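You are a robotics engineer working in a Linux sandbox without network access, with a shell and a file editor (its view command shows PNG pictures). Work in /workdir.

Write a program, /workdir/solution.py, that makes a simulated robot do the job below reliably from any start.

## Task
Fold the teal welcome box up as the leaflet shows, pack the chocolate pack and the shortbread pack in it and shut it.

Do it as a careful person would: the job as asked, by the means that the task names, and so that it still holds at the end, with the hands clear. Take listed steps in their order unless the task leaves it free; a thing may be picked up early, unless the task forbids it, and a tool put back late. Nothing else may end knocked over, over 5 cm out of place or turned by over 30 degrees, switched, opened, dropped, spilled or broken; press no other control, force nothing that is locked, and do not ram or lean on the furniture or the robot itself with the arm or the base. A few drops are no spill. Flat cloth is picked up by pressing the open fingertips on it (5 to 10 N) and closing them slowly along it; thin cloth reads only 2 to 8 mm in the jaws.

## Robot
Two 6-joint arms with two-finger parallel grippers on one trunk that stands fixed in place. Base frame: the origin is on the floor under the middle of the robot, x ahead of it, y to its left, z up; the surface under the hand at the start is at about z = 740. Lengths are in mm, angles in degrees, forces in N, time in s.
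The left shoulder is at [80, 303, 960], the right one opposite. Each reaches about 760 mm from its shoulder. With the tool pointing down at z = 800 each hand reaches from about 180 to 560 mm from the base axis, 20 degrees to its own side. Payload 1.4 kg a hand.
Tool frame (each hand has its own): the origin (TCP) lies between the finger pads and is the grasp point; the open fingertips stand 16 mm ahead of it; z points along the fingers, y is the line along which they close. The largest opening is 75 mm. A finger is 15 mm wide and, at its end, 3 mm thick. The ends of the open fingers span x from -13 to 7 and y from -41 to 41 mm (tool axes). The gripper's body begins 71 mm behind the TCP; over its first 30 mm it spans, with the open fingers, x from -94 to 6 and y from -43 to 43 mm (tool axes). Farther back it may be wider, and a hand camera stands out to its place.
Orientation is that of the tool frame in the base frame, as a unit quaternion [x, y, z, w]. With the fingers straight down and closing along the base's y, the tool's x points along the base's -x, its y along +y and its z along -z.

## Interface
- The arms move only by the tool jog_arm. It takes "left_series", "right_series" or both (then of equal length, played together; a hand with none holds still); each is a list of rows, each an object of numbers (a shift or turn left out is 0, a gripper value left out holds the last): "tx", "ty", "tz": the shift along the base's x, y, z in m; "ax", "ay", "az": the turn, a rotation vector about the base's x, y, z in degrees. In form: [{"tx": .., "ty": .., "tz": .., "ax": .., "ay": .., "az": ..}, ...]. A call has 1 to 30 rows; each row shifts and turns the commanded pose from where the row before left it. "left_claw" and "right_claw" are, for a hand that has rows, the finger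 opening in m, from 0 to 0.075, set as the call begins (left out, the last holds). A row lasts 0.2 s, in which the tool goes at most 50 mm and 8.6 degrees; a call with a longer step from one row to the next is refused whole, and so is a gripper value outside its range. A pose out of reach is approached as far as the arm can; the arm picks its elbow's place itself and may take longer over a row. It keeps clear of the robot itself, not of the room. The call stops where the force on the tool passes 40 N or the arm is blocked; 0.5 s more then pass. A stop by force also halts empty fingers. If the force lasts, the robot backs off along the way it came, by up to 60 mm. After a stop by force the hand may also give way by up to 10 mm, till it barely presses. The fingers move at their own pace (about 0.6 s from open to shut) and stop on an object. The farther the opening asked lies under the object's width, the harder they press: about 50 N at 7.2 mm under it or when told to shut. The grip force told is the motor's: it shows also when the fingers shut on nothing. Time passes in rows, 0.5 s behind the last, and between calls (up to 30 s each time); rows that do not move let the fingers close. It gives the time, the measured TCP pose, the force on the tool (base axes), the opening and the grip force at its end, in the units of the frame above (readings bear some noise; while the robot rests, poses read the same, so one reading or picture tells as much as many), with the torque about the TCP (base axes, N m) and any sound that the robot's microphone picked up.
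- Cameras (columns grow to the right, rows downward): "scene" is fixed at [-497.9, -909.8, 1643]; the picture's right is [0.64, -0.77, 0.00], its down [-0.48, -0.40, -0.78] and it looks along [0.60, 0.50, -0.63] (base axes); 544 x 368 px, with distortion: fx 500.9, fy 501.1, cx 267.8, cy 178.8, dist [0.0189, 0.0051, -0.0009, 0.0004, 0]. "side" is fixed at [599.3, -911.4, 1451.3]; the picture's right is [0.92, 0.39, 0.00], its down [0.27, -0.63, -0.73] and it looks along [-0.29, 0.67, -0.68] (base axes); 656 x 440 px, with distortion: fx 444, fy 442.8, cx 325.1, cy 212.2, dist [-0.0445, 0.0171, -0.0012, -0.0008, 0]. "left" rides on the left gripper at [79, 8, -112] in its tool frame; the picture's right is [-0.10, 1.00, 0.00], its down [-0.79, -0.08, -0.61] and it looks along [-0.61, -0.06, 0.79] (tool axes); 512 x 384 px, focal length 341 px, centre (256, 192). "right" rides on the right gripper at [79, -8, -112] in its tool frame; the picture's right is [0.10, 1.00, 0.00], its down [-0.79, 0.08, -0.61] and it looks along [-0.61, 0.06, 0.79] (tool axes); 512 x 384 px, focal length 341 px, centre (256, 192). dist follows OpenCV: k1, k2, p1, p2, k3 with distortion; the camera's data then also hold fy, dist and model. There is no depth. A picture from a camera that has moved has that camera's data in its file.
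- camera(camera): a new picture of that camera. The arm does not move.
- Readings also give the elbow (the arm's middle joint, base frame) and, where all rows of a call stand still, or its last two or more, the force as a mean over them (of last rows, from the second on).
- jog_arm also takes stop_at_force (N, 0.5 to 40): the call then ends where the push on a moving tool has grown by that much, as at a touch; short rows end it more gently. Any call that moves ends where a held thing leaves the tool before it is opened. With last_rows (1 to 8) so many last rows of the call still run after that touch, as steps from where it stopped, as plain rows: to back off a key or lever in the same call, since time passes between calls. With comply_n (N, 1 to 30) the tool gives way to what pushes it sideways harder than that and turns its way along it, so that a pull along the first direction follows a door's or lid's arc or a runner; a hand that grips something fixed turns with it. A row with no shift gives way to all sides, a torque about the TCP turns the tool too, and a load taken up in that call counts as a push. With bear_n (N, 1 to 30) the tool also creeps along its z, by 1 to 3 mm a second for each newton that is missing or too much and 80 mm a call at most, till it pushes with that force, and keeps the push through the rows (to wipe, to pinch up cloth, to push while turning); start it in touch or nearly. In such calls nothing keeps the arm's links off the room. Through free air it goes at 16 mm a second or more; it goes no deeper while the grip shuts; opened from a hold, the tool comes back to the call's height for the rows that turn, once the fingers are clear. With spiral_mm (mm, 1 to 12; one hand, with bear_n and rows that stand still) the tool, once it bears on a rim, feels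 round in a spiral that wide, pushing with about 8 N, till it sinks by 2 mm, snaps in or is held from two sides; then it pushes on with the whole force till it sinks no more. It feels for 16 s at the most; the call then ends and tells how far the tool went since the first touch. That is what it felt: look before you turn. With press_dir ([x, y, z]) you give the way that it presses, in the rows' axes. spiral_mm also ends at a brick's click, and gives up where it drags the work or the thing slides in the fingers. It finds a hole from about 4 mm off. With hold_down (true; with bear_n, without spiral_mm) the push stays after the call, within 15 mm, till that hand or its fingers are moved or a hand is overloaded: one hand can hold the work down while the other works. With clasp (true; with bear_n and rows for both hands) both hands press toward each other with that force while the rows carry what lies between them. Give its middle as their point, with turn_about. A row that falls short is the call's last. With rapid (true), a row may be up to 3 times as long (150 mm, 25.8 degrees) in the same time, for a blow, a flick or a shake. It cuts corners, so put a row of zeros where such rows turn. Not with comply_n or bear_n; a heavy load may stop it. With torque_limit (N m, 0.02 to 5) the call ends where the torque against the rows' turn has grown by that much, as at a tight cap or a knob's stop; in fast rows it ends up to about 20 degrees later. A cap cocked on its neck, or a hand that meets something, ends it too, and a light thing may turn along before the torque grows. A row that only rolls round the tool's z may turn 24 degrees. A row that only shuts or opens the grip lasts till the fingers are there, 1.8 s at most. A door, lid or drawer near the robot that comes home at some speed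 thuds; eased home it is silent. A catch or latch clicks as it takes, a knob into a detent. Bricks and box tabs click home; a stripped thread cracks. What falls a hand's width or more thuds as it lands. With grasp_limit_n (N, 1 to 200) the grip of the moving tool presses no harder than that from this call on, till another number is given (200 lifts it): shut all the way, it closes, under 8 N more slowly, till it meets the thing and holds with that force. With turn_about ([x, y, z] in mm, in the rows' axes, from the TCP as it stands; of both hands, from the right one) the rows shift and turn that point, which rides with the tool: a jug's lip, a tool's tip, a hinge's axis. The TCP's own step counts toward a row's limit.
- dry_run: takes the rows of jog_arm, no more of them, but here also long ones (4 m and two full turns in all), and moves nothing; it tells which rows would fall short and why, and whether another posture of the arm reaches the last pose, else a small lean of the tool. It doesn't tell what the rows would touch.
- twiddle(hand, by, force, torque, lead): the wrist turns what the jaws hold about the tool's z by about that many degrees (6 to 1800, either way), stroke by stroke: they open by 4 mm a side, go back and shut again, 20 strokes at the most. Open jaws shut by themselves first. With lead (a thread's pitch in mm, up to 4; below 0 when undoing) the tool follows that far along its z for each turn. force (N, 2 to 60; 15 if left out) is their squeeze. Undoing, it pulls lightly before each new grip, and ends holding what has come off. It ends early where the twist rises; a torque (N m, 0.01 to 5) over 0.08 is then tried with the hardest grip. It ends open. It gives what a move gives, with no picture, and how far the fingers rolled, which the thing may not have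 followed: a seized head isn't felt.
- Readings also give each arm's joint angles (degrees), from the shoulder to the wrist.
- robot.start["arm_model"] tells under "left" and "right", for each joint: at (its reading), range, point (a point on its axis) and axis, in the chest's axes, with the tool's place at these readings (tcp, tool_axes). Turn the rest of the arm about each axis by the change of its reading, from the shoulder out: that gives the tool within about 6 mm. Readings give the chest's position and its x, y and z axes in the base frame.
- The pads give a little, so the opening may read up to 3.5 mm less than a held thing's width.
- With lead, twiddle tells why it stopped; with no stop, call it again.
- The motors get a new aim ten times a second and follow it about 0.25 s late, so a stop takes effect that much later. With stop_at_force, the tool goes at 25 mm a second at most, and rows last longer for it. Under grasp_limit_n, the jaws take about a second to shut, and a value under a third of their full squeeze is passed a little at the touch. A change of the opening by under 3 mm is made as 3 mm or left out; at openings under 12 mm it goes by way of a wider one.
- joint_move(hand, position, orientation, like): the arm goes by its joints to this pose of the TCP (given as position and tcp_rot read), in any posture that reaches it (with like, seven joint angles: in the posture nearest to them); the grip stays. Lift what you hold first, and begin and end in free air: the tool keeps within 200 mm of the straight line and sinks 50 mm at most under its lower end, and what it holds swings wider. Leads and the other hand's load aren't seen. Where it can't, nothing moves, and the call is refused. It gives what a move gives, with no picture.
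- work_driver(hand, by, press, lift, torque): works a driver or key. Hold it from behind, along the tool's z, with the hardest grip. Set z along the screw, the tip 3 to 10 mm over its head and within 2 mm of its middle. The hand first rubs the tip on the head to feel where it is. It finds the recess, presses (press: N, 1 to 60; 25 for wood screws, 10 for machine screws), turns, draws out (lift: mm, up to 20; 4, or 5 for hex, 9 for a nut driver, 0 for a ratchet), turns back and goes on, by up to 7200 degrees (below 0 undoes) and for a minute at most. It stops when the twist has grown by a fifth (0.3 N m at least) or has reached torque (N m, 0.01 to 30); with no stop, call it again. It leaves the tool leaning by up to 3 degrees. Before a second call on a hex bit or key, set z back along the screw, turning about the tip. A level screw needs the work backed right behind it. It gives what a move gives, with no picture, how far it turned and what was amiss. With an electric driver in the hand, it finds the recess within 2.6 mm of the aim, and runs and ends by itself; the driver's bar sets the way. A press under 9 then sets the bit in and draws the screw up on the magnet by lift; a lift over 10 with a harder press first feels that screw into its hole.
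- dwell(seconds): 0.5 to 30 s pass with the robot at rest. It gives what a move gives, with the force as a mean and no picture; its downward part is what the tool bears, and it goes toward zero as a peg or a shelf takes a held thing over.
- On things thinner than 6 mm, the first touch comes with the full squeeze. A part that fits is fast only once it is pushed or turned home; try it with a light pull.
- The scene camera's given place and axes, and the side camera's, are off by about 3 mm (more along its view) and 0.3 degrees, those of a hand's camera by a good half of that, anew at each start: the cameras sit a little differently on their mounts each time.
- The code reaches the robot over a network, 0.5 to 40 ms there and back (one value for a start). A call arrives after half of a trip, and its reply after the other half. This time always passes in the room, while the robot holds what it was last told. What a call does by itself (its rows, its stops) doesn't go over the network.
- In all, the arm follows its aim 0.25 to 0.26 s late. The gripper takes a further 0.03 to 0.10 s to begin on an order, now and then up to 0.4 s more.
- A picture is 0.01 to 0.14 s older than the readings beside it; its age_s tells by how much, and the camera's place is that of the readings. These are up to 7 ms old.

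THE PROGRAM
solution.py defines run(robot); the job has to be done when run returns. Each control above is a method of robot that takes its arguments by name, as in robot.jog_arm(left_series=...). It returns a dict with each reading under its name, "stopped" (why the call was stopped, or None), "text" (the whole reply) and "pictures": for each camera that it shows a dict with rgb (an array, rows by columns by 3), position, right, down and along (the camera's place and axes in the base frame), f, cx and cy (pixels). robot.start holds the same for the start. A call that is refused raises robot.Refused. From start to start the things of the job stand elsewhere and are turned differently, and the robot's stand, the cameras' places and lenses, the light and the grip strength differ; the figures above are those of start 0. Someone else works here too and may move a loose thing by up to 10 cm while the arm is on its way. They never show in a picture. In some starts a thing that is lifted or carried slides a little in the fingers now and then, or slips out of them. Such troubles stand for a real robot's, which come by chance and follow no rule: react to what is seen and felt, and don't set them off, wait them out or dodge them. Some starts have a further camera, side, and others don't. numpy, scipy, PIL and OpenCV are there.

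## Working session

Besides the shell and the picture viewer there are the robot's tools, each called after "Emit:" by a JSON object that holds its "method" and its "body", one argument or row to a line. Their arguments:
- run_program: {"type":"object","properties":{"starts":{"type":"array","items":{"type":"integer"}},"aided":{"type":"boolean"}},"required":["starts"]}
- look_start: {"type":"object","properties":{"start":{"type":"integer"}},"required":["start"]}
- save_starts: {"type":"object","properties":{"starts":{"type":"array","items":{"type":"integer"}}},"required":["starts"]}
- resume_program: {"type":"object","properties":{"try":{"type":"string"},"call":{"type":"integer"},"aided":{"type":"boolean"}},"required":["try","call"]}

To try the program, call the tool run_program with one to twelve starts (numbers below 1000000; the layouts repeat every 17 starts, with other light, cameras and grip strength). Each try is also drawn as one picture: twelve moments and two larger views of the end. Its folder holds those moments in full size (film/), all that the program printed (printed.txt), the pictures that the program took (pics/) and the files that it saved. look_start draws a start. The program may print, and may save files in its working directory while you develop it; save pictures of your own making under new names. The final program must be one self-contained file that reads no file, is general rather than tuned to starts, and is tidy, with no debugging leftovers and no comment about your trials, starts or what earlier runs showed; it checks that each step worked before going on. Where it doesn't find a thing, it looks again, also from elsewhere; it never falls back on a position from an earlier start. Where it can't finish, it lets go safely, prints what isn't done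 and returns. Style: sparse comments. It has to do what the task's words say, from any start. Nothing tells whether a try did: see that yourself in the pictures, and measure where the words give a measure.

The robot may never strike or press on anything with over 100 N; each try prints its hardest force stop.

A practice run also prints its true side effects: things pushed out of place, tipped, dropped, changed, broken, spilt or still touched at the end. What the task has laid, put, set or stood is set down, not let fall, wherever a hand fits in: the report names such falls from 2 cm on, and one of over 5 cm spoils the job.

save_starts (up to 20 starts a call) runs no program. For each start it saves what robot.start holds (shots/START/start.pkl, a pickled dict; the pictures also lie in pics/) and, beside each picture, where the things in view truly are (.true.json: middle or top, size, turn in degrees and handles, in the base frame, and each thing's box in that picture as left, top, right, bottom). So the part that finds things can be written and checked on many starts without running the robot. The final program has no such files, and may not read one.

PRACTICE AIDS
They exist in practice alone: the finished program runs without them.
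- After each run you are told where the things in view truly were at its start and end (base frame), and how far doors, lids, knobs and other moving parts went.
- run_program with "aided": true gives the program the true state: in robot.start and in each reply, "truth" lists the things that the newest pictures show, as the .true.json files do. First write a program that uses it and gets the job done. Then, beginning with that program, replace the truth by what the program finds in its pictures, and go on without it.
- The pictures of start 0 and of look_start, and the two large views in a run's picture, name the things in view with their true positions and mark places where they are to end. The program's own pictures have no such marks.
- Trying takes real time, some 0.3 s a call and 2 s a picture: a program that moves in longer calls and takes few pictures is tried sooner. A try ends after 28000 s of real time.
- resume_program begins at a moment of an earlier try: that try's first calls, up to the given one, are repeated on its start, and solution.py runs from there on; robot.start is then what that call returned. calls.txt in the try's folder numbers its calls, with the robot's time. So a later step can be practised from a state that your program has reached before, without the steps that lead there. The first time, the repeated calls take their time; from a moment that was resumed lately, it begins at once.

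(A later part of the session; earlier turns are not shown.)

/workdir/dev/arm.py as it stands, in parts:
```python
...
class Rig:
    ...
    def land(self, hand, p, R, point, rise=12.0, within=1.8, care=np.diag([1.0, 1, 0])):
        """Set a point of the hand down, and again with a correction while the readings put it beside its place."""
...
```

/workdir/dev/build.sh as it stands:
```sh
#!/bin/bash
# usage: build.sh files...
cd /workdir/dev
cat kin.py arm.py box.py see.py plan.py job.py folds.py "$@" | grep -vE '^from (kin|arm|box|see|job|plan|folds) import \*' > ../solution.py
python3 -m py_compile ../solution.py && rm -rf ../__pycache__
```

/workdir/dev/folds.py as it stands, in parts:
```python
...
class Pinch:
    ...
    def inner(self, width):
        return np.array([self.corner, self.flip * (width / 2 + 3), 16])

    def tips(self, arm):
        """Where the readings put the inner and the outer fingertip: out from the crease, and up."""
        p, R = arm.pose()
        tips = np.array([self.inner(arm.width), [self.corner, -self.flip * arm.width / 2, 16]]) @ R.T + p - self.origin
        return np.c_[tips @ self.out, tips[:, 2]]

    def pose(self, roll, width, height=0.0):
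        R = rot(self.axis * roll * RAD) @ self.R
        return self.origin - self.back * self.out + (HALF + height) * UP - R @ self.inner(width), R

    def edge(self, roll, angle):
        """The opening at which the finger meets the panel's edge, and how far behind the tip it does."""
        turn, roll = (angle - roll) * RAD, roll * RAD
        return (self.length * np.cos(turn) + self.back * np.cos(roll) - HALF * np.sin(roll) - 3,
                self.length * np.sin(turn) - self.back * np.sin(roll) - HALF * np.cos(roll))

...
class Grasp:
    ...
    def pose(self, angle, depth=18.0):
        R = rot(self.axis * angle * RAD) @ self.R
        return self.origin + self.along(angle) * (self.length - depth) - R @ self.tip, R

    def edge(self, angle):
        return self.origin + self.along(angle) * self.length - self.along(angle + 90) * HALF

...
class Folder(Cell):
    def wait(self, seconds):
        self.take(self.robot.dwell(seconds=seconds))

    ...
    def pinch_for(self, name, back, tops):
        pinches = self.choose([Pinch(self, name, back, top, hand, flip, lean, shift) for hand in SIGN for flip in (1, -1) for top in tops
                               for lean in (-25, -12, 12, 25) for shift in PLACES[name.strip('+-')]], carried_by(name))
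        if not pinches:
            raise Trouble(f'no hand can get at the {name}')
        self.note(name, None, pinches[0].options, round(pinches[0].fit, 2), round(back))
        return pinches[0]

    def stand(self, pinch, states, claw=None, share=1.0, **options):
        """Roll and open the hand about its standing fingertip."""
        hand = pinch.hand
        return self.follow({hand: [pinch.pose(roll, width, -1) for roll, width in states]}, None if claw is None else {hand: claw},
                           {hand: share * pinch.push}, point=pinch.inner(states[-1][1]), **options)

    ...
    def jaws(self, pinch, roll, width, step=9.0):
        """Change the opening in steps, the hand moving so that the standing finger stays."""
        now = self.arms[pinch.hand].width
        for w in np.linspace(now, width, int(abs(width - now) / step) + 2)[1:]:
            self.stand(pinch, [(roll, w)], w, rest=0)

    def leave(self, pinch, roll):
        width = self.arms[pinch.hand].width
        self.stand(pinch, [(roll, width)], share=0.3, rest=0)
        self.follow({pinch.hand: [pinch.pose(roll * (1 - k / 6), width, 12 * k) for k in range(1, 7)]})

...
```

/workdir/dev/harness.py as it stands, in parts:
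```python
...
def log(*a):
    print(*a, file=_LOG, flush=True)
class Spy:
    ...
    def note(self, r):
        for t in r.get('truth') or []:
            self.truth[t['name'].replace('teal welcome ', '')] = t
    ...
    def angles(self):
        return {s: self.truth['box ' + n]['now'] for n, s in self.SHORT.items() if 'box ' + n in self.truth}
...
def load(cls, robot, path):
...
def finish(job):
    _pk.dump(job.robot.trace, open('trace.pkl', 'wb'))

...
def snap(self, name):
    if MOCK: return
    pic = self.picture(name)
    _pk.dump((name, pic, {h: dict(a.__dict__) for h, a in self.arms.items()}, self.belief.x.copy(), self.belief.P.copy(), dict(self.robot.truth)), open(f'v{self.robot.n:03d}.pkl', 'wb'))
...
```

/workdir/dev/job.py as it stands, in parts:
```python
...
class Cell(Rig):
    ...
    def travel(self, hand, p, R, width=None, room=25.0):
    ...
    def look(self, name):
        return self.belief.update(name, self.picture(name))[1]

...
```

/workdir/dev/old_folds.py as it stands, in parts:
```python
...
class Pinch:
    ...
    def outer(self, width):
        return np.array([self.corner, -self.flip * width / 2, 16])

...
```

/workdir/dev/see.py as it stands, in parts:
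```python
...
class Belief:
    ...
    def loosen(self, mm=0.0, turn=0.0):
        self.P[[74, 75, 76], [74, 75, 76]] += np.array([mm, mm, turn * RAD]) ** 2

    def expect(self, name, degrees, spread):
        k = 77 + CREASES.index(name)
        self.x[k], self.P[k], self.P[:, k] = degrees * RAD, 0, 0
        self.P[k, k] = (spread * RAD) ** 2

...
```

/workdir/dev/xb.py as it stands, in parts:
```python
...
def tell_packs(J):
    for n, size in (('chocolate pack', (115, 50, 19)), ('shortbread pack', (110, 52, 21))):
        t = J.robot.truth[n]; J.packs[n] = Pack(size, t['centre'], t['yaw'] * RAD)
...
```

Emit:
{"method": "resume_program", "body": {
  "try": "024_start10",
  "call": 36,
  "aided": true
}}

```text
start 10: the program ran to its end; ended at 668 s after 353 calls; force stops 0; side effects: none; picture: runs/028_start10/film.png
truly, at the start (base frame, mm): teal welcome box middle [354.0, -43.0, 741.0], turned 177.0 degrees; chocolate pack middle [479.0, 314.0, 749.0], turned 81.0 degrees; teal welcome box inside top [354.0, -45.0, 743.0], turned 177.0 degrees; shortbread pack middle [265.0, 203.0, 750.0], turned 0.0 degrees; teal welcome box right side middle [238.0, -37.0, 741.0], turned to 0.0 degrees (shut 90.0, open 0.0); teal welcome box inner wall middle [363.0, 118.0, 741.0], turned to 0.0 degrees (shut 90.0, open 0.0); teal welcome box right front ear middle [244.0, 70.0, 741.0], turned to -0.0 degrees (shut 90.0, open 0.0); teal welcome box wall top middle [362.0, 91.0, 741.0], turned to -0.0 degrees (shut 90.0, open 0.0); teal welcome box right back ear middle [232.0, -142.0, 741.0], turned to 0.0 degrees (shut 90.0, open 0.0); teal welcome box front wall middle [360.0, 63.0, 741.0], turned to -0.0 degrees (shut 90.0, open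 0.0); teal welcome box back wall middle [348.0, -150.0, 741.0], turned to -0.0 degrees (shut 90.0, open 0.0); teal welcome box left side middle [470.0, -50.0, 741.0], turned to 0.0 degrees (shut 90.0, open 0.0); teal welcome box right lid wing middle [237.0, -248.0, 741.0], turned to 0.0 degrees (shut 90.0, open 0.0); teal welcome box left front ear middle [476.0, 57.0, 741.0], turned to -0.0 degrees (shut 90.0, open 0.0); teal welcome box left back ear middle [464.0, -155.0, 741.0], turned to 0.0 degrees (shut 90.0, open 0.0); teal welcome box lid middle [342.0, -250.0, 741.0], turned to 0.0 degrees (shut 90.0, open 0.0)
truly, at the end (base frame, mm): teal welcome box middle [365.0, -27.0, 742.0], turned 178.0 degrees; chocolate pack middle [479.0, 314.0, 749.0], turned 81.0 degrees; teal welcome box inside top [365.0, -29.0, 743.0], turned 178.0 degrees; shortbread pack middle [265.0, 203.0, 750.0], turned 0.0 degrees; teal welcome box lid flap middle [356.0, -331.0, 742.0], turned to 0.3 degrees (shut 90.0, open 0.0); teal welcome box lid middle [359.0, -235.0, 741.0], turned to 0.0 degrees (shut 90.0, open 0.0); teal welcome box left lid wing middle [465.0, -241.0, 743.0], turned to 4.6 degrees (shut 90.0, open 0.0); teal welcome box right lid wing middle [253.0, -235.0, 742.0], turned to 0.6 degrees (shut 90.0, open 0.0); teal welcome box back wall middle [362.0, -134.0, 742.0], turned to -0.0 degrees (shut 90.0, open 0.0); teal welcome box left back ear middle [477.0, -136.0, 747.0], turned to 0.1 degrees (shut 90.0, open 0.0); teal welcome box right back ear middle [246.0, -130.0, 742.0], turned to 0.1 degrees (shut 90.0, open 0.0); teal welcome box left side middle [480.0, -31.0, 747.0], turned to 13.6 degrees (shut 90.0, open 0.0); leaflet middle [665.0, -184.0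, 873.0], turned -92.0 degrees; teal welcome box right side middle [248.0, -24.0, 742.0], turned to 0.3 degrees (shut 90.0, open 0.0); teal welcome box front wall middle [368.0, 79.0, 742.0], turned to 0.1 degrees (shut 90.0, open 0.0); teal welcome box inner wall middle [369.0, 134.0, 742.0], turned to -0.0 degrees (shut 90.0, open 0.0)
truly, parts that move: teal welcome box right side turns from 90 (shut) to 0 (open) degrees: 0 at the start, 0 to 0.4 on the way, 0.3 at the end; teal welcome box inner wall turns from 90 (shut) to 0 (open) degrees: 0 at the start, 0 to 0 on the way, -0 at the end; teal welcome box right front ear turns from 90 (shut) to 0 (open) degrees: -0 at the start, -0 to 0.2 on the way, 0.1 at the end; teal welcome box wall top turns from 90 (shut) to 0 (open) degrees: -0 at the start, -0.1 to -0 on the way, -0 at the end; teal welcome box right back ear turns from 90 (shut) to 0 (open) degrees: 0 at the start, 0 to 0.2 on the way, 0.1 at the end; teal welcome box front wall turns from 90 (shut) to 0 (open) degrees: -0 at the start, -0 to 0.3 on the way, 0.1 at the end; teal welcome box back wall turns from 90 (shut) to 0 (open) degrees: -0 at the start, -0.2 to 0.2 on the way, -0 at the end; teal welcome box left side turns from 90 (shut) to 0 (open) degrees: 0 at the start, 0 to 34.1 on the way, 13.6 at the end
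```

```bash
/workdir/dev/L 135 400 | grep -v '^[0-9]* *\(close\|above\|down\|open\|stand\)' | sed 's/T [0-9]*,-*[0-9]* y-*[0-9]* //' | head -120
```

```text
028_start10
37 drag  ('right', 106, 60, -10) 
look 43 right 1.01 [368.8 -19.8] 178.8  | 
44 drag  ('right', 106, 60, -10) 
look 50 right 0.99 [368.5 -20. ] 178.8  | 
51 drag  ('right', 106, 60, -10) 
look 57 right 1.01 [368.3 -20. ] 178.7  | 
58 side-  ('right', 1, -12, 35, 25) 1 23 
65 level in [-22.5  -1.5] out [55.4 -4.2] w 75.0 g 0.0 -2.2 
66 nip 66 in [-19.5  -2.1] out [50.9 -3.9] w 67.5 g 9.0 side-=1
67  first in [-19.9  -2. ] out [47.2 13.3] w 65.8 g 0.1 side-=2
68  held in [-19.8  -1.9] out [47.2 13.5] w 65.8 g 0.0 side-=2
71 nip 67 in [-18.8  -2.1] out [51.7 -3. ] w 67.5 g 5.3 side-=2
72  roll 9 in [-20.   -2.1] out [49.3  8.4] w 67.1 g 2.0 side-=15
73  roll 17 in [-18.8  -2. ] out [44.7 17.8] w 63.6 g 0.0 side-=5
74  roll 25 in [-18.9  -2.1] out [38.  25.1] w 60.1 g 0.1 side-=5
75  held in [-18.4  -2. ] out [38.4 25.5] w 60.1 g 0.1 side-=5
look 80 right 0.97 [370.3 -21.5] 178.7 side-=4 | side-=5
80 side-  ('right', 1, -12, 35, 25) 0.98 23 side-=5
86 nip 66 in [-20.9  -1.6] out [49.2 -2.5] w 67.1 g 8.1 side-=4
87  roll 9 in [-21.3  -1.8] out [47.2  8.4] w 66.2 g 4.6 side-=17
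88  roll 17 in [-18.7  -1.8] out [43.2 17.4] w 61.8 g 0.1 side-=5
89  roll 25 in [-18.2  -2.2] out [37.2 23.9] w 58.3 g 0.1 side-=5
90  held in [-17.7  -2.1] out [37.6 24.4] w 58.3 g 0.0 side-=5
look 95 right 1.0 [370.2 -21.8] 179.0 side-=5 | side-=5
95 side-  ('right', 1, -12, 35, 25) 0.98 23 side-=5
101 nip 66 in [-21.3  -1.4] out [48.6 -2.6] w 66.9 g 6.7 side-=5
102  roll 9 in [-21.7  -1.7] out [46.8  8.3] w 66.2 g 3.1 side-=18
103  roll 17 in [-19.3  -2.1] out [43.4 17.3] w 62.7 g 1.1 side-=27
104  roll 25 in [-19.4  -2.1] out [36.6 24.5] w 59.0 g 0.1 side-=7
105  held in [-19.  -2.] out [36.8 25.1] w 59.0 g 0.0 side-=7
look 110 right 0.99 [370.1 -21.8] 179.0 side-=7 | side-=7
110 side-  ('right', 1, -12, 35, 25) 0.98 23 side-=7
116 nip 65 in [-20.9  -1.4] out [49.2 -2.5] w 67.1 g 8.0 side-=7
117  roll 9 in [-22.3  -1.8] out [46.2  8.4] w 66.2 g 3.6 side-=20
118  roll 17 in [-19.6  -1.6] out [43.2 17.7] w 62.7 g 2.8 side-=27
119  roll 25 in [-18.7  -2.1] out [37.4 24.5] w 59.0 g 0.2 side-=10
120  held in [-18.2  -1.9] out [37.6 25. ] w 59.0 g 0.1 side-=10
look 125 right 0.96 [369.9 -23.3] 179.1 side-=9 | side-=10
125 side-  ('right', 1, -12, 35, 25) 0.99 23 side-=10
131 nip 65 in [-21.3  -1.1] out [47.9 -2.4] w 66.2 g 4.5 side-=10
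132 nip 62 in [-19.6  -1.3] out [46.1 -2. ] w 62.7 g 2.0 side-=11
133 nip 59 in [-17.   -1.7] out [45.6 -1.6] w 59.6 g 6.3 side-=12
134  roll 9 in [-17.1  -1.7] out [44.1  8.5] w 59.0 g 2.1 side-=24
135  roll 17 in [-16.9  -1.8] out [40.1 16. ] w 56.8 g 4.2 side-=34
136  roll 25 in [-15.8  -2.2] out [34.5 22. ] w 52.8 g 0.1 side-=34
137  held in [-15.2  -1.9] out [34.3 22.3] w 52.1 g 0.0 side-=12
look 142 right 0.99 [363.4 -23.4] 179.3 side-=12 | side-=12
142 side-  ('right', 1, -30, 35, 80, 142) 1 side-=12
151 bend 142 tip [-54.4  33.4  25.6] w 0.0 F [ 3.  -0.4  4.7] side-=14
152 held  side-=14
153 bend 89 tip [-97.6  31.4  47.4] w 0.0 F [-10.3  -2.7   1.8] side-=14
look 156 right 0.93 [361.4 -23.9] 179.7 side-=85 | side-=14
look 158 right 0.29 [361.4 -23.9] 179.7 side-=85 | side-=14
== checkpoint side- call 158 t 287.8
158 wing-  ('right', 1, 12, 240, 25) 0.99 31 side-=14
165 level in [-32.8  -1.4] out [44.9 -3.6] w 74.8 g 1.0 -1.5 side-=14
166 nip 66 in [-30.1  -1.7] out [39.5 -4.2] w 66.7 g 5.2 side-=14
167  first in [-31.2  -1.6] out [35.5 13.3] w 65.3 g 0.1 side-=14
168  held in [-31.2  -1.5] out [35.4 13.7] w 65.3 g 0.0 side-=14
171 nip 66 in [-29.4  -1.4] out [40.3 -2.7] w 66.7 g 1.2 side-=14
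172 nip 63 in [-29.   -1.5] out [39.8 -2.7] w 65.8 g 12.1 side-=14
173  roll 9 in [-29.7  -1.6] out [35.9  8.7] w 63.4 g 0.0 side-=14
174  roll 17 in [-29.5  -1.2] out [30.7 16.6] w 59.8 g 0.0 side-=14
175  roll 25 in [-29.3  -1.4] out [24.5 23.5] w 56.3 g 0.0 side-=14
176  held in [-29.   -1.2] out [24.7 23.9] w 56.3 g 0.1 side-=14
look 181 right 0.9 [358.9 -23.4] 179.9 side-=85 wing-=2 | side-=14
look 183 right 0.75 [359.6 -23.4] 179.8 flap=1 side-=84 | side-=14
183 wing-  ('right', -1, -12, 222, 25) 1 31 side-=14
193 level in [-30.9  -0.9] out [46.6 -4.1] w 74.6 g 0.0 -3.2 side-=14
194 nip 66 in [-25.1  -1.5] out [43.8 -4.1] w 66.0 g 2.9 side-=14
195 nip 63 in [-24.5  -1.8] out [43.4 -4.1] w 64.9 g 10.7 side-=14
196  first in [-24.6  -1.8] out [39.2 13.9] w 62.7 g 0.1 side-=14
197  held in [-24.5  -1.6] out [39.3 14. ] w 62.7 g 0.1 side-=14
200 nip 64 in [-24.6  -1.5] out [43.3 -1.3] w 64.9 g 6.7 side-=14 wing-=1
201  roll 9 in [-24.3  -1.7] out [41.2  9.7] w 63.4 g 0.0 side-=14 wing-=3
202  roll 17 in [-24.8  -1.8] out [34.9 17.5] w 59.8 g 0.2 side-=14 wing-=3
203  roll 25 in [-26.5  -2.7] out [26.8 22.9] w 56.1 g 0.1 side-=14 wing-=3
204  held in [-26.   -2.5] out [27.1 23.6] w 56.1 g 0.1 side-=14 wing-=3
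look 209 right 1.0 [360.2 -23.4] 179.8 side-=84 wing-=2 | side-=14 wing-=3
look 211 right 0.8 [360.2 -23.9] 179.7 side-=86 wing-=4 | side-=14 wing-=3
211 wing-  ('right', 1, 12, 240, 25) 1.0 31 side-=14 wing-=3
220 level in [-31.6  -0.6] out [45.9 -3.8] w 74.6 g 0.0 -2.3 side-=14 wing-=3
221 nip 66 in [-27.1  -1.1] out [42.2 -3.4] w 66.4 g 4.9 side-=14 wing-=2
222  first in [-27.9  -1.3] out [38.5 13.9] w 65.1 g 0.1 side-=14 wing-=2
223  held in [-27.9  -1.2] out [38.4 14.1] w 65.1 g 0.1 side-=14 wing-=2
226 nip 66 in [-26.8  -1.4] out [42.6 -2.1] w 66.4 g 1.6 side-=14 wing-=1
227 nip 63 in [-25.1  -1.5] out [42.1 -1.8] w 64.2 g 10.5 side-=14 wing-=2
228  roll 9 in [-25.7  -1.2] out [38.7  9.5] w 62.3 g 0.1 side-=14 wing-=1
229  roll 17 in [-24.7  -1.2] out [34.  17.8] w 58.7 g 0.1 side-=14 wing-=1
230  roll 25 in [-26.1  -1.8] out [26.1 23.4] w 55.0 g 0.1 side-=14 wing-=1
231  held in [-25.4  -1.2] out [26.5 24.6] w 55.0 g 0.0 side-=14 wing-=1
look 236 right 0.89 [359.8 -24.2] 179.7 side-=86 wing-=2 | side-=14 wing-=1
look 238 right 0.77 [360.4 -24. ] 179.7 side-=85 | side-=14 wing-=1
238 wing-  ('right', 1, 12, 240, 25) 0.99 31 side-=14 wing-=1
247 level in [-33.   -0.7] out [44.6 -3.6] w 74.6 g 0.1 -1.8 side-=14 wing-=1
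248 nip 66 in [-28.3  -1.1] out [41.9 -2.8] w 67.3 g 5.0 side-=14 wing-=2
249  first in [-29.   -1.1] out [38.2 14.4] w 66.0 g 0.0 side-=14 wing-=2
250  held in [-29.   -1.1] out [38.1 14.7] w 66.0 g 0.1 side-=14 wing-=2
253 nip 67 in [-27.7  -1.3] out [42.6 -2. ] w 67.3 g 1.5 side-=14 wing-=1
254 nip 64 in [-27.1  -1.1] out [42.3 -1.7] w 66.4 g 11.7 side-=14 wing-=1
255  roll 9 in [-28.1  -1.2] out [38.   9.4] w 64.0 g 0.0 side-=14
256  roll 17 in [-26.9  -1.3] out [33.7 17.7] w 60.5 g 0.1 side-=14
257  roll 25 in [-27.5  -1.7] out [26.6 24.2] w 57.0 g 0.1 side-=14
258  held in [-26.9  -1.4] out [27.1 24.7] w 57.0 g 0.1 side-=14
look 263 right 0.92 [361.1 -24.6] 179.8 wing+=1 side-=85 wing-=2 | side-=14
look 265 right 0.79 [361.4 -24.8] 179.8 side-=85 wing-=1 | side-=14
265 wing-  ('right', 1, 12, 240, 25) 0.99 31 side-=14
271 level in [-33.8  -0.9] out [43.8 -3.5] w 74.6 g 0.5 -1.4 side-=14
272 nip 66 in [-27.7  -1.1] out [41.7 -2.7] w 66.4 g 5.2 side-=14 wing-=2
273  first in [-28.5  -1. ] out [37.8 14.3] w 65.1 g 0.0 side-=14 wing-=2
274  held in [-28.5  -1. ] out [37.8 14.5] w 65.1 g 0.2 side-=14 wing-=2
277 nip 66 in [-27.5  -1.2] out [41.9 -1.8] w 66.4 g 1.5 side-=14 wing-=2
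278 nip 63 in [-27.2  -1.1] out [41.6 -1. ] w 65.8 g 12.9 side-=14 wing-=3
279  roll 9 in [-27.6  -1. ] out [37.6 10. ] w 63.1 g 0.0 side-=14
280  roll 17 in [-26.6  -1.2] out [33.1 17.8] w 59.6 g 0.1 side-=14
281  roll 25 in [-26.8  -1.3] out [26.5 24.2] w 56.1 g 0.2 side-=14
282  held in [-26.2  -1.1] out [26.9 24.9] w 56.1 g 0.1 side-=14
look 287 right 0.9 [361.5 -24.4] 179.7 wing+=1 side-=85 wing-=2 | side-=14
look 289 right 0.76 [361.6 -23.9] 179.7 wing+=1 side-=85 wing-=1 | side-=14
```

```bash
/workdir/dev/L 150 400 | grep -A12 '^142 side'; cd /workdir/runs/028_start10; ls pics | head -30
```

```text
142 side-  ('right', 1, -30, 35, 80, 142) 1 T 365,-26 y179 side-=12
144 above tip [-120.2   31.5   22.3] w 55.7 F [ 0.7 -0.1  2.6] [-122.9   37.8   34.1] [-122.6   39.5   36. ] 8.3 T 365,-26 y179 side-=12
145 down tip [-118.6   31.9    8.8] w 55.7 F [-1.5 -1.9  3.6] [-120.8   37.8   22. ] [-121.1   39.9   22.5] T 365,-26 y179 side-=12
146 close 12 29 tip [-126.3   29.3    9.5] w 28.6 F [-8.1 -1.2  1.2] 0.1 T 360,-26 y179 side-=12
147 close 25 17 tip [-130.2   28.    20.9] w 15.6 F [-1.8 -0.2 -4.3] 0.0 T 361,-25 y179 side-=14
148 close 39 11 tip [-125.5   28.4   27.3] w 10.6 F [14.3  3.1 -2.4] 0.1 T 361,-25 y179 side-=14
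149 close 53 7 tip [-118.7   27.9   33.9] w 7.0 F [14.1  3.3 -2.6] 0.1 T 361,-25 y179 side-=14
150 close 80 3 tip [-98.2  27.7  46.7] w 0.0 F [12.6  2.  -2. ] 43.6 T 361,-25 y179 side-=14
151 bend 142 tip [-54.4  33.4  25.6] w 0.0 F [ 3.  -0.4  4.7] T 361,-25 y179 side-=14
152 held  T 361,-25 y179 side-=14
153 bend 89 tip [-97.6  31.4  47.4] w 0.0 F [-10.3  -2.7   1.8] T 361,-25 y179 side-=14
154 open tip [-96.1  31.8  47.5] w 29.9 F [-7.7 -1.5  2.6] T 361,-25 y179 side-=14
look 156 right 0.93 [361.4 -23.9] 179.7 side-=85 | T 361,-25 y179 side-=14
051_scene.json
051_scene.png
059_right.json
059_right.png
069_right.json
069_right.png
078_right.json
078_right.png
105_right.json
105_right.png
122_right.json
122_right.png
139_right.json
139_right.png
156_right.json
156_right.png
174_right.json
174_right.png
190_right.json
190_right.png
192_right.json
192_right.png
218_right.json
218_right.png
220_right.json
220_right.png
248_right.json
248_right.png
250_right.json
250_right.png
```

```bash
cd /workdir/dev; cat > x8.py <<'E'
def trial(J, name, b, top, drop, mode):
    P = J.pinch_for(name, b, (top,)); A = J.arms[P.hand]
    w0 = P.edge(-2, 0)[0] + 9
    J.travel(P.hand, *P.pose(0, w0, 20), w0)
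    J.land(P.hand, *P.pose(0, w0), P.inner(w0), within=2.5, care=np.outer(P.out, P.out))
    J.snap(P.hand)
    J.stand(P, [(0, w0)], share=0.5, rest=0); J.stand(P, [(0, w0)]); J.note('stand', P)
    roll = 0
    for _ in range(10):
        missing = drop + np.diff(P.tips(A)[:, 1])[0]
        if missing < 0.25: break
        roll -= np.clip(0.9 * missing, 0.5, 2); J.stand(P, [(roll, w0)], rest=0)
    J.note('level', P, round(roll, 1))
    claw = w0 - 9
    for k in range(5):
        J.stand(P, [(roll, claw + 1)], claw); J.note(f'nip {claw:.0f}', P)
        if A.grip > 5.5: break
        claw -= 3.1
    w = A.width
    for a, c in ((roll, 4), (4, 14), (14, 25), (25, top)):
        if mode and a > 0: claw -= 3.1; w -= 3
        J.stand(P, [(r, w) for r in np.linspace(a, c, 4)[1:]], claw, rest=0); J.note(f' roll {c}', P)
    for k in range(3): J.wait(2); J.note(' held', P)
    J.jaws(P, top, min(w + 14, 75), 12); J.leave(P, top); J.snap(P.hand); J.note('end')
    J.belief.expect(name, J.robot.angles().get(name, 0), 1); J.belief.loosen(5, 2); J.look(P.hand)
def run(robot):
    J = load(Folder, robot, '/workdir/runs/024_start10/ck_placed.pkl'); robot = J.robot
    try:
        J.snap('scene'); tell_packs(J)
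        for name, b, top, drop, mode in (('side-', 6, 35, 4, 0), ('wing-', 6, 35, 4, 0), ('flap', 6, 35, 4, 0), ('inner', 6, 35, 4, 0), ('side+', 6, 30, 4, 0), ('wing+', 6, 30, 4, 0)):
            try: trial(J, name, b, top, drop, mode)
            except Trouble as e: log(e)
    finally: finish(J)
E
cat > L <<'E'
#!/bin/bash
cd /workdir/runs; d=$(ls -d [0-9]* | tail -1); echo $d; sed "${3:-s/T [0-9]*,-*[0-9]* y-*[0-9]* /T /}" $d/log.txt | cut -c1-${1:-150} | tail -n ${2:-200}
E
./build.sh harness.py xb.py x8.py && python3 mock.py && grep "('" /tmp/mock/log.txt | cut -c1-80
```

```text
mock calls 78 sim 66 real 2
36 side-  ('right', 1, -12, 35, 35) 0.18 6 T 376,-20 y178 
55 wing-  ('right', 1, 12, 222, 35) 0.5 6 T 376,-20 y178 
75 flap  ('right', 1, -12, 0, 35) 1 6 T 376,-20 y178 
95 inner  ('left', -1, 25, 0, 35) 1 6 T 376,-20 y178 
```

Emit:
{"method": "resume_program", "body": {
  "try": "024_start10",
  "call": 36,
  "aided": true
}}

```text
start 10: the program ran to its end; ended at 222 s after 122 calls; force stops 0; side effects: none; picture: runs/029_start10/film.png
truly, at the start (base frame, mm): teal welcome box middle [354.0, -43.0, 741.0], turned 177.0 degrees; chocolate pack middle [479.0, 314.0, 749.0], turned 81.0 degrees; teal welcome box inside top [354.0, -45.0, 743.0], turned 177.0 degrees; shortbread pack middle [265.0, 203.0, 750.0], turned 0.0 degrees; teal welcome box right side middle [238.0, -37.0, 741.0], turned to 0.0 degrees (shut 90.0, open 0.0); teal welcome box inner wall middle [363.0, 118.0, 741.0], turned to 0.0 degrees (shut 90.0, open 0.0); teal welcome box right front ear middle [244.0, 70.0, 741.0], turned to -0.0 degrees (shut 90.0, open 0.0); teal welcome box wall top middle [362.0, 91.0, 741.0], turned to -0.0 degrees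 (shut 90.0, open 0.0); teal welcome box right back ear middle [232.0, -142.0, 741.0], turned to 0.0 degrees (shut 90.0, open 0.0); teal welcome box front wall middle [360.0, 63.0, 741.0], turned to -0.0 degrees (shut 90.0, open 0.0); teal welcome box back wall middle [348.0, -150.0, 741.0], turned to -0.0 degrees (shut 90.0, open 0.0); teal welcome box left side middle [470.0, -50.0, 741.0], turned to 0.0 degrees (shut 90.0, open 0.0); teal welcome box right lid wing middle [237.0, -248.0, 741.0], turned to 0.0 degrees (shut 90.0, open 0.0); teal welcome box left front ear middle [476.0, 57.0, 741.0], turned to -0.0 degrees (shut 90.0, open 0.0); teal welcome box left back ear middle [464.0, -155.0, 741.0], turned to 0.0 degrees (shut 90.0, open 0.0); teal welcome box lid middle [342.0, -250.0, 741.0], turned to 0.0 degrees (shut 90.0, open 0.0)
truly, at the end (base frame, mm): teal welcome box middle [373.0, -19.0, 742.0], turned 178.0 degrees; chocolate pack middle [479.0, 314.0, 749.0], turned 81.0 degrees; teal welcome box inside top [373.0, -21.0, 743.0], turned 178.0 degrees; shortbread pack middle [265.0, 203.0, 750.0], turned 0.0 degrees; teal welcome box inner wall middle [379.0, 142.0, 746.0], turned to 13.4 degrees (shut 90.0, open 0.0); teal welcome box wall top middle [378.0, 115.0, 742.0], turned to -1.4 degrees (shut 90.0, open 0.0); teal welcome box front wall middle [377.0, 87.0, 742.0], turned to -0.6 degrees (shut 90.0, open 0.0); teal welcome box left front ear middle [492.0, 85.0, 750.0], turned to -0.0 degrees (shut 90.0, open 0.0); teal welcome box right front ear middle [261.0, 92.0, 742.0], turned to 0.0 degrees (shut 90.0, open 0.0); teal welcome box left side middle [488.0, -23.0, 749.0], turned to 17.6 degrees (shut 90.0, open 0.0); teal welcome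 box right side middle [257.0, -15.0, 742.0], turned to 0.1 degrees (shut 90.0, open 0.0); teal welcome box lid flap middle [363.0, -321.0, 748.0], turned to 18.5 degrees (shut 90.0, open 0.0); teal welcome box back wall middle [370.0, -125.0, 742.0], turned to 0.1 degrees (shut 90.0, open 0.0); teal welcome box left back ear middle [485.0, -129.0, 749.0], turned to 0.2 degrees (shut 90.0, open 0.0); teal welcome box right back ear middle [254.0, -121.0, 742.0], turned to 0.2 degrees (shut 90.0, open 0.0); teal welcome box right lid wing middle [261.0, -226.0, 742.0], turned to 0.1 degrees (shut 90.0, open 0.0)
truly, parts that move: teal welcome box right side turns from 90 (shut) to 0 (open) degrees: 0 at the start, 0 to 0.2 on the way, 0.1 at the end; teal welcome box inner wall turns from 90 (shut) to 0 (open) degrees: 0 at the start, 0 to 32.8 on the way, 13.4 at the end; teal welcome box right front ear turns from 90 (shut) to 0 (open) degrees: -0 at the start, -0 to -0 on the way, 0 at the end; teal welcome box wall top turns from 90 (shut) to 0 (open) degrees: -0 at the start, -1.5 to 7.3 on the way, -1.4 at the end; teal welcome box right back ear turns from 90 (shut) to 0 (open) degrees: 0 at the start, 0 to 0.2 on the way, 0.2 at the end; teal welcome box front wall turns from 90 (shut) to 0 (open) degrees: -0 at the start, -0.7 to 0.1 on the way, -0.6 at the end; teal welcome box back wall turns from 90 (shut) to 0 (open) degrees: -0 at the start, -0.1 to 0.1 on the way, 0.1 at the end; teal welcome box left side turns from 90 (shut) to 0 (open) degrees: 0 at the start, 0 to 39.7 on the way, 17.6 at the end
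```

```bash
/workdir/dev/L 120 | grep -v look
```

```text
029_start10
37 side-  ('right', 1, -12, 35, 35) 0.18 6 T 
43 stand in [-7.4 -1.9] out [56.5 -1.9] w 60.9 g 0.0 T 
47 level in [-5.9 -0.6] out [57.6 -4.7] w 60.7 g 0.0 -4.6 T 
48 nip 52 in [ 2.4 -2.4] out [57.9 -4.8] w 52.6 g 0.0 T 
49 nip 49 in [ 2.9 -2.4] out [55.6 -4.8] w 49.7 g 0.7 T 
50 nip 46 in [ 3.  -2.2] out [52.2 -4.6] w 46.2 g 1.7 T 
51 nip 43 in [ 2.9 -2.5] out [50.8 -4.6] w 44.9 g 9.6 T 
52  roll 4 in [ 1.9 -2. ] out [49.6  2.2] w 44.9 g 10.3 T side-=8
53  roll 14 in [ 1.1 -2.2] out [47.3 10.3] w 44.9 g 9.3 T side-=18
54  roll 25 in [-0.7 -2.7] out [42.2 18.1] w 44.7 g 9.3 T side-=29
55  roll 35 in [-2.7 -4.2] out [35.9 23.8] w 44.7 g 9.0 T side-=39
56  held in [-1.9 -3.5] out [36.5 24.8] w 44.7 g 9.0 T side-=40
57  held in [-1.6 -3.4] out [36.7 25. ] w 44.7 g 9.6 T side-=40
58  held in [-1.6 -3.2] out [36.7 25.3] w 44.7 g 9.2 T side-=40
63 end  T side-=18
64 wing-  ('right', 1, 12, 222, 35) 0.54 6 T side-=18
78 stand in [-6.6 -1.6] out [49.2 -1.7] w 52.8 g 0.1 T side-=18
82 level in [-5.6  0.2] out [50.  -4.4] w 52.8 g 0.0 -5.0 T side-=18
83 nip 44 in [ 3.  -2.1] out [49.5 -4.8] w 43.6 g 0.1 T side-=18
84 nip 41 in [ 3.9 -2.2] out [47.3 -4.5] w 40.5 g 0.0 T side-=18
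85 nip 38 in [ 4.  -2.2] out [44.4 -4.3] w 37.4 g 0.0 T side-=18
86 nip 35 in [ 4.4 -2.4] out [41.5 -4.3] w 34.1 g 0.0 T side-=18
87 nip 31 in [ 4.2 -2.5] out [40.6 -4.2] w 33.4 g 12.5 T side-=18
88  roll 4 in [ 3.4 -1.4] out [39.6  2.2] w 33.4 g 12.4 T side-=18 wing-=8
89  roll 14 in [ 4.  -1.8] out [36.5  7.2] w 30.8 g 0.1 T side-=18
90  roll 25 in [ 1.7 -2.5] out [31.9 12.2] w 30.6 g 0.1 T side-=18
91  roll 35 in [-0.9 -4. ] out [26.3 15.4] w 30.4 g 0.0 T side-=18
92  held in [-0.5 -3.7] out [26.4 15.9] w 30.4 g 0.0 T side-=18
93  held in [-0.6 -3.7] out [26.4 15.9] w 30.4 g 0.0 T side-=18
94  held in [-0.6 -3.6] out [26.4 16. ] w 30.4 g 0.2 T side-=18
99 end  T side-=18
100 flap  ('right', 1, -12, 0, 35) 1 6 T side-=18
106 stand in [-5.9 -0.9] out [49.9 -0.8] w 52.8 g 0.2 T side-=18
111 level in [-4.7  1.1] out [50.6 -3.2] w 52.4 g 0.0 -6.5 T side-=18
112 nip 44 in [ 4.3 -0.9] out [50.3 -3.7] w 43.1 g 0.0 T side-=18
113 nip 41 in [ 5.7 -1.5] out [48.9 -3.9] w 40.3 g 0.8 T side-=18
114 nip 38 in [ 6.3 -1.4] out [46.6 -3.7] w 37.4 g 1.3 T side-=18
115 nip 35 in [ 7.  -1.2] out [45.3 -3.4] w 35.4 g 6.0 T side-=18
116  roll 4 in [ 6.1 -0.7] out [44.1  3.6] w 35.2 g 5.8 T side-=18 flap=10
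117  roll 14 in [ 5.3 -0.1] out [42.  10.5] w 35.2 g 5.2 T side-=18 flap=19
118  roll 25 in [ 3.7 -0. ] out [37.9 17. ] w 35.2 g 4.9 T side-=18 flap=29
119  roll 35 in [ 3.2 -0.3] out [33.9 22.5] w 35.2 g 4.6 T side-=18 flap=39
120  held in [ 3.3 -0.2] out [34.  22.6] w 35.2 g 4.6 T side-=18 flap=39
121  held in [ 3.3 -0.2] out [33.9 22.7] w 35.2 g 4.5 T side-=18 flap=39
122  held in [ 3.3 -0.2] out [33.9 22.7] w 35.2 g 4.4 T side-=18 flap=39
127 end  T side-=18 flap=18
129 inner  ('left', -1, 25, 0, 35) 1 6 T side-=18 flap=18
135 stand in [-7.8 -3.3] out [55.3 -3.6] w 60.1 g 0.7 T side-=18 flap=18
141 level in [-3.8 -3.6] out [58.7 -8. ] w 59.6 g 0.0 -6.6 T side-=18 flap=18
142 nip 51 in [ 0.7 -3. ] out [55.  -6.5] w 51.5 g 0.0 T side-=18 flap=18
143 nip 48 in [ 3.1 -3.2] out [54.6 -6.5] w 48.6 g 1.1 T side-=18 flap=18
144 nip 45 in [ 4.2 -3.2] out [52.  -6.4] w 44.9 g 1.4 T side-=18 flap=18
145 nip 42 in [ 4.8 -3.5] out [50.6 -6.4] w 42.9 g 6.8 T side-=18 flap=18
146  roll 4 in [ 4.7 -3.3] out [50.3  1.8] w 42.9 g 6.7 T side-=18 top=1 inner=9 flap=18
147  roll 14 in [ 3.8 -2.8] out [48.   9.7] w 42.9 g 5.7 T side-=18 top=6 inner=14 flap=18
148  roll 25 in [ 3.8 -2.7] out [45.  17.6] w 42.9 g 5.0 T side-=18 top=7 inner=22 flap=18
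149  roll 35 in [ 3.9 -2.4] out [40.9 24.9] w 42.9 g 6.0 T side-=18 top=7 inner=32 flap=18
150  held in [ 3.8 -2.2] out [40.6 25.2] w 42.9 g 5.3 T side-=18 top=7 inner=33 flap=18
151  held in [ 4.  -2.3] out [40.8 25.1] w 42.9 g 5.7 T side-=18 top=7 inner=33 flap=18
152  held in [ 3.8 -2.2] out [40.6 25.3] w 42.9 g 6.1 T side-=18 top=7 inner=33 flap=18
157 end  T side-=18 top=-1 inner=13 flap=18
no hand can get at the side+
no hand can get at the wing+
```

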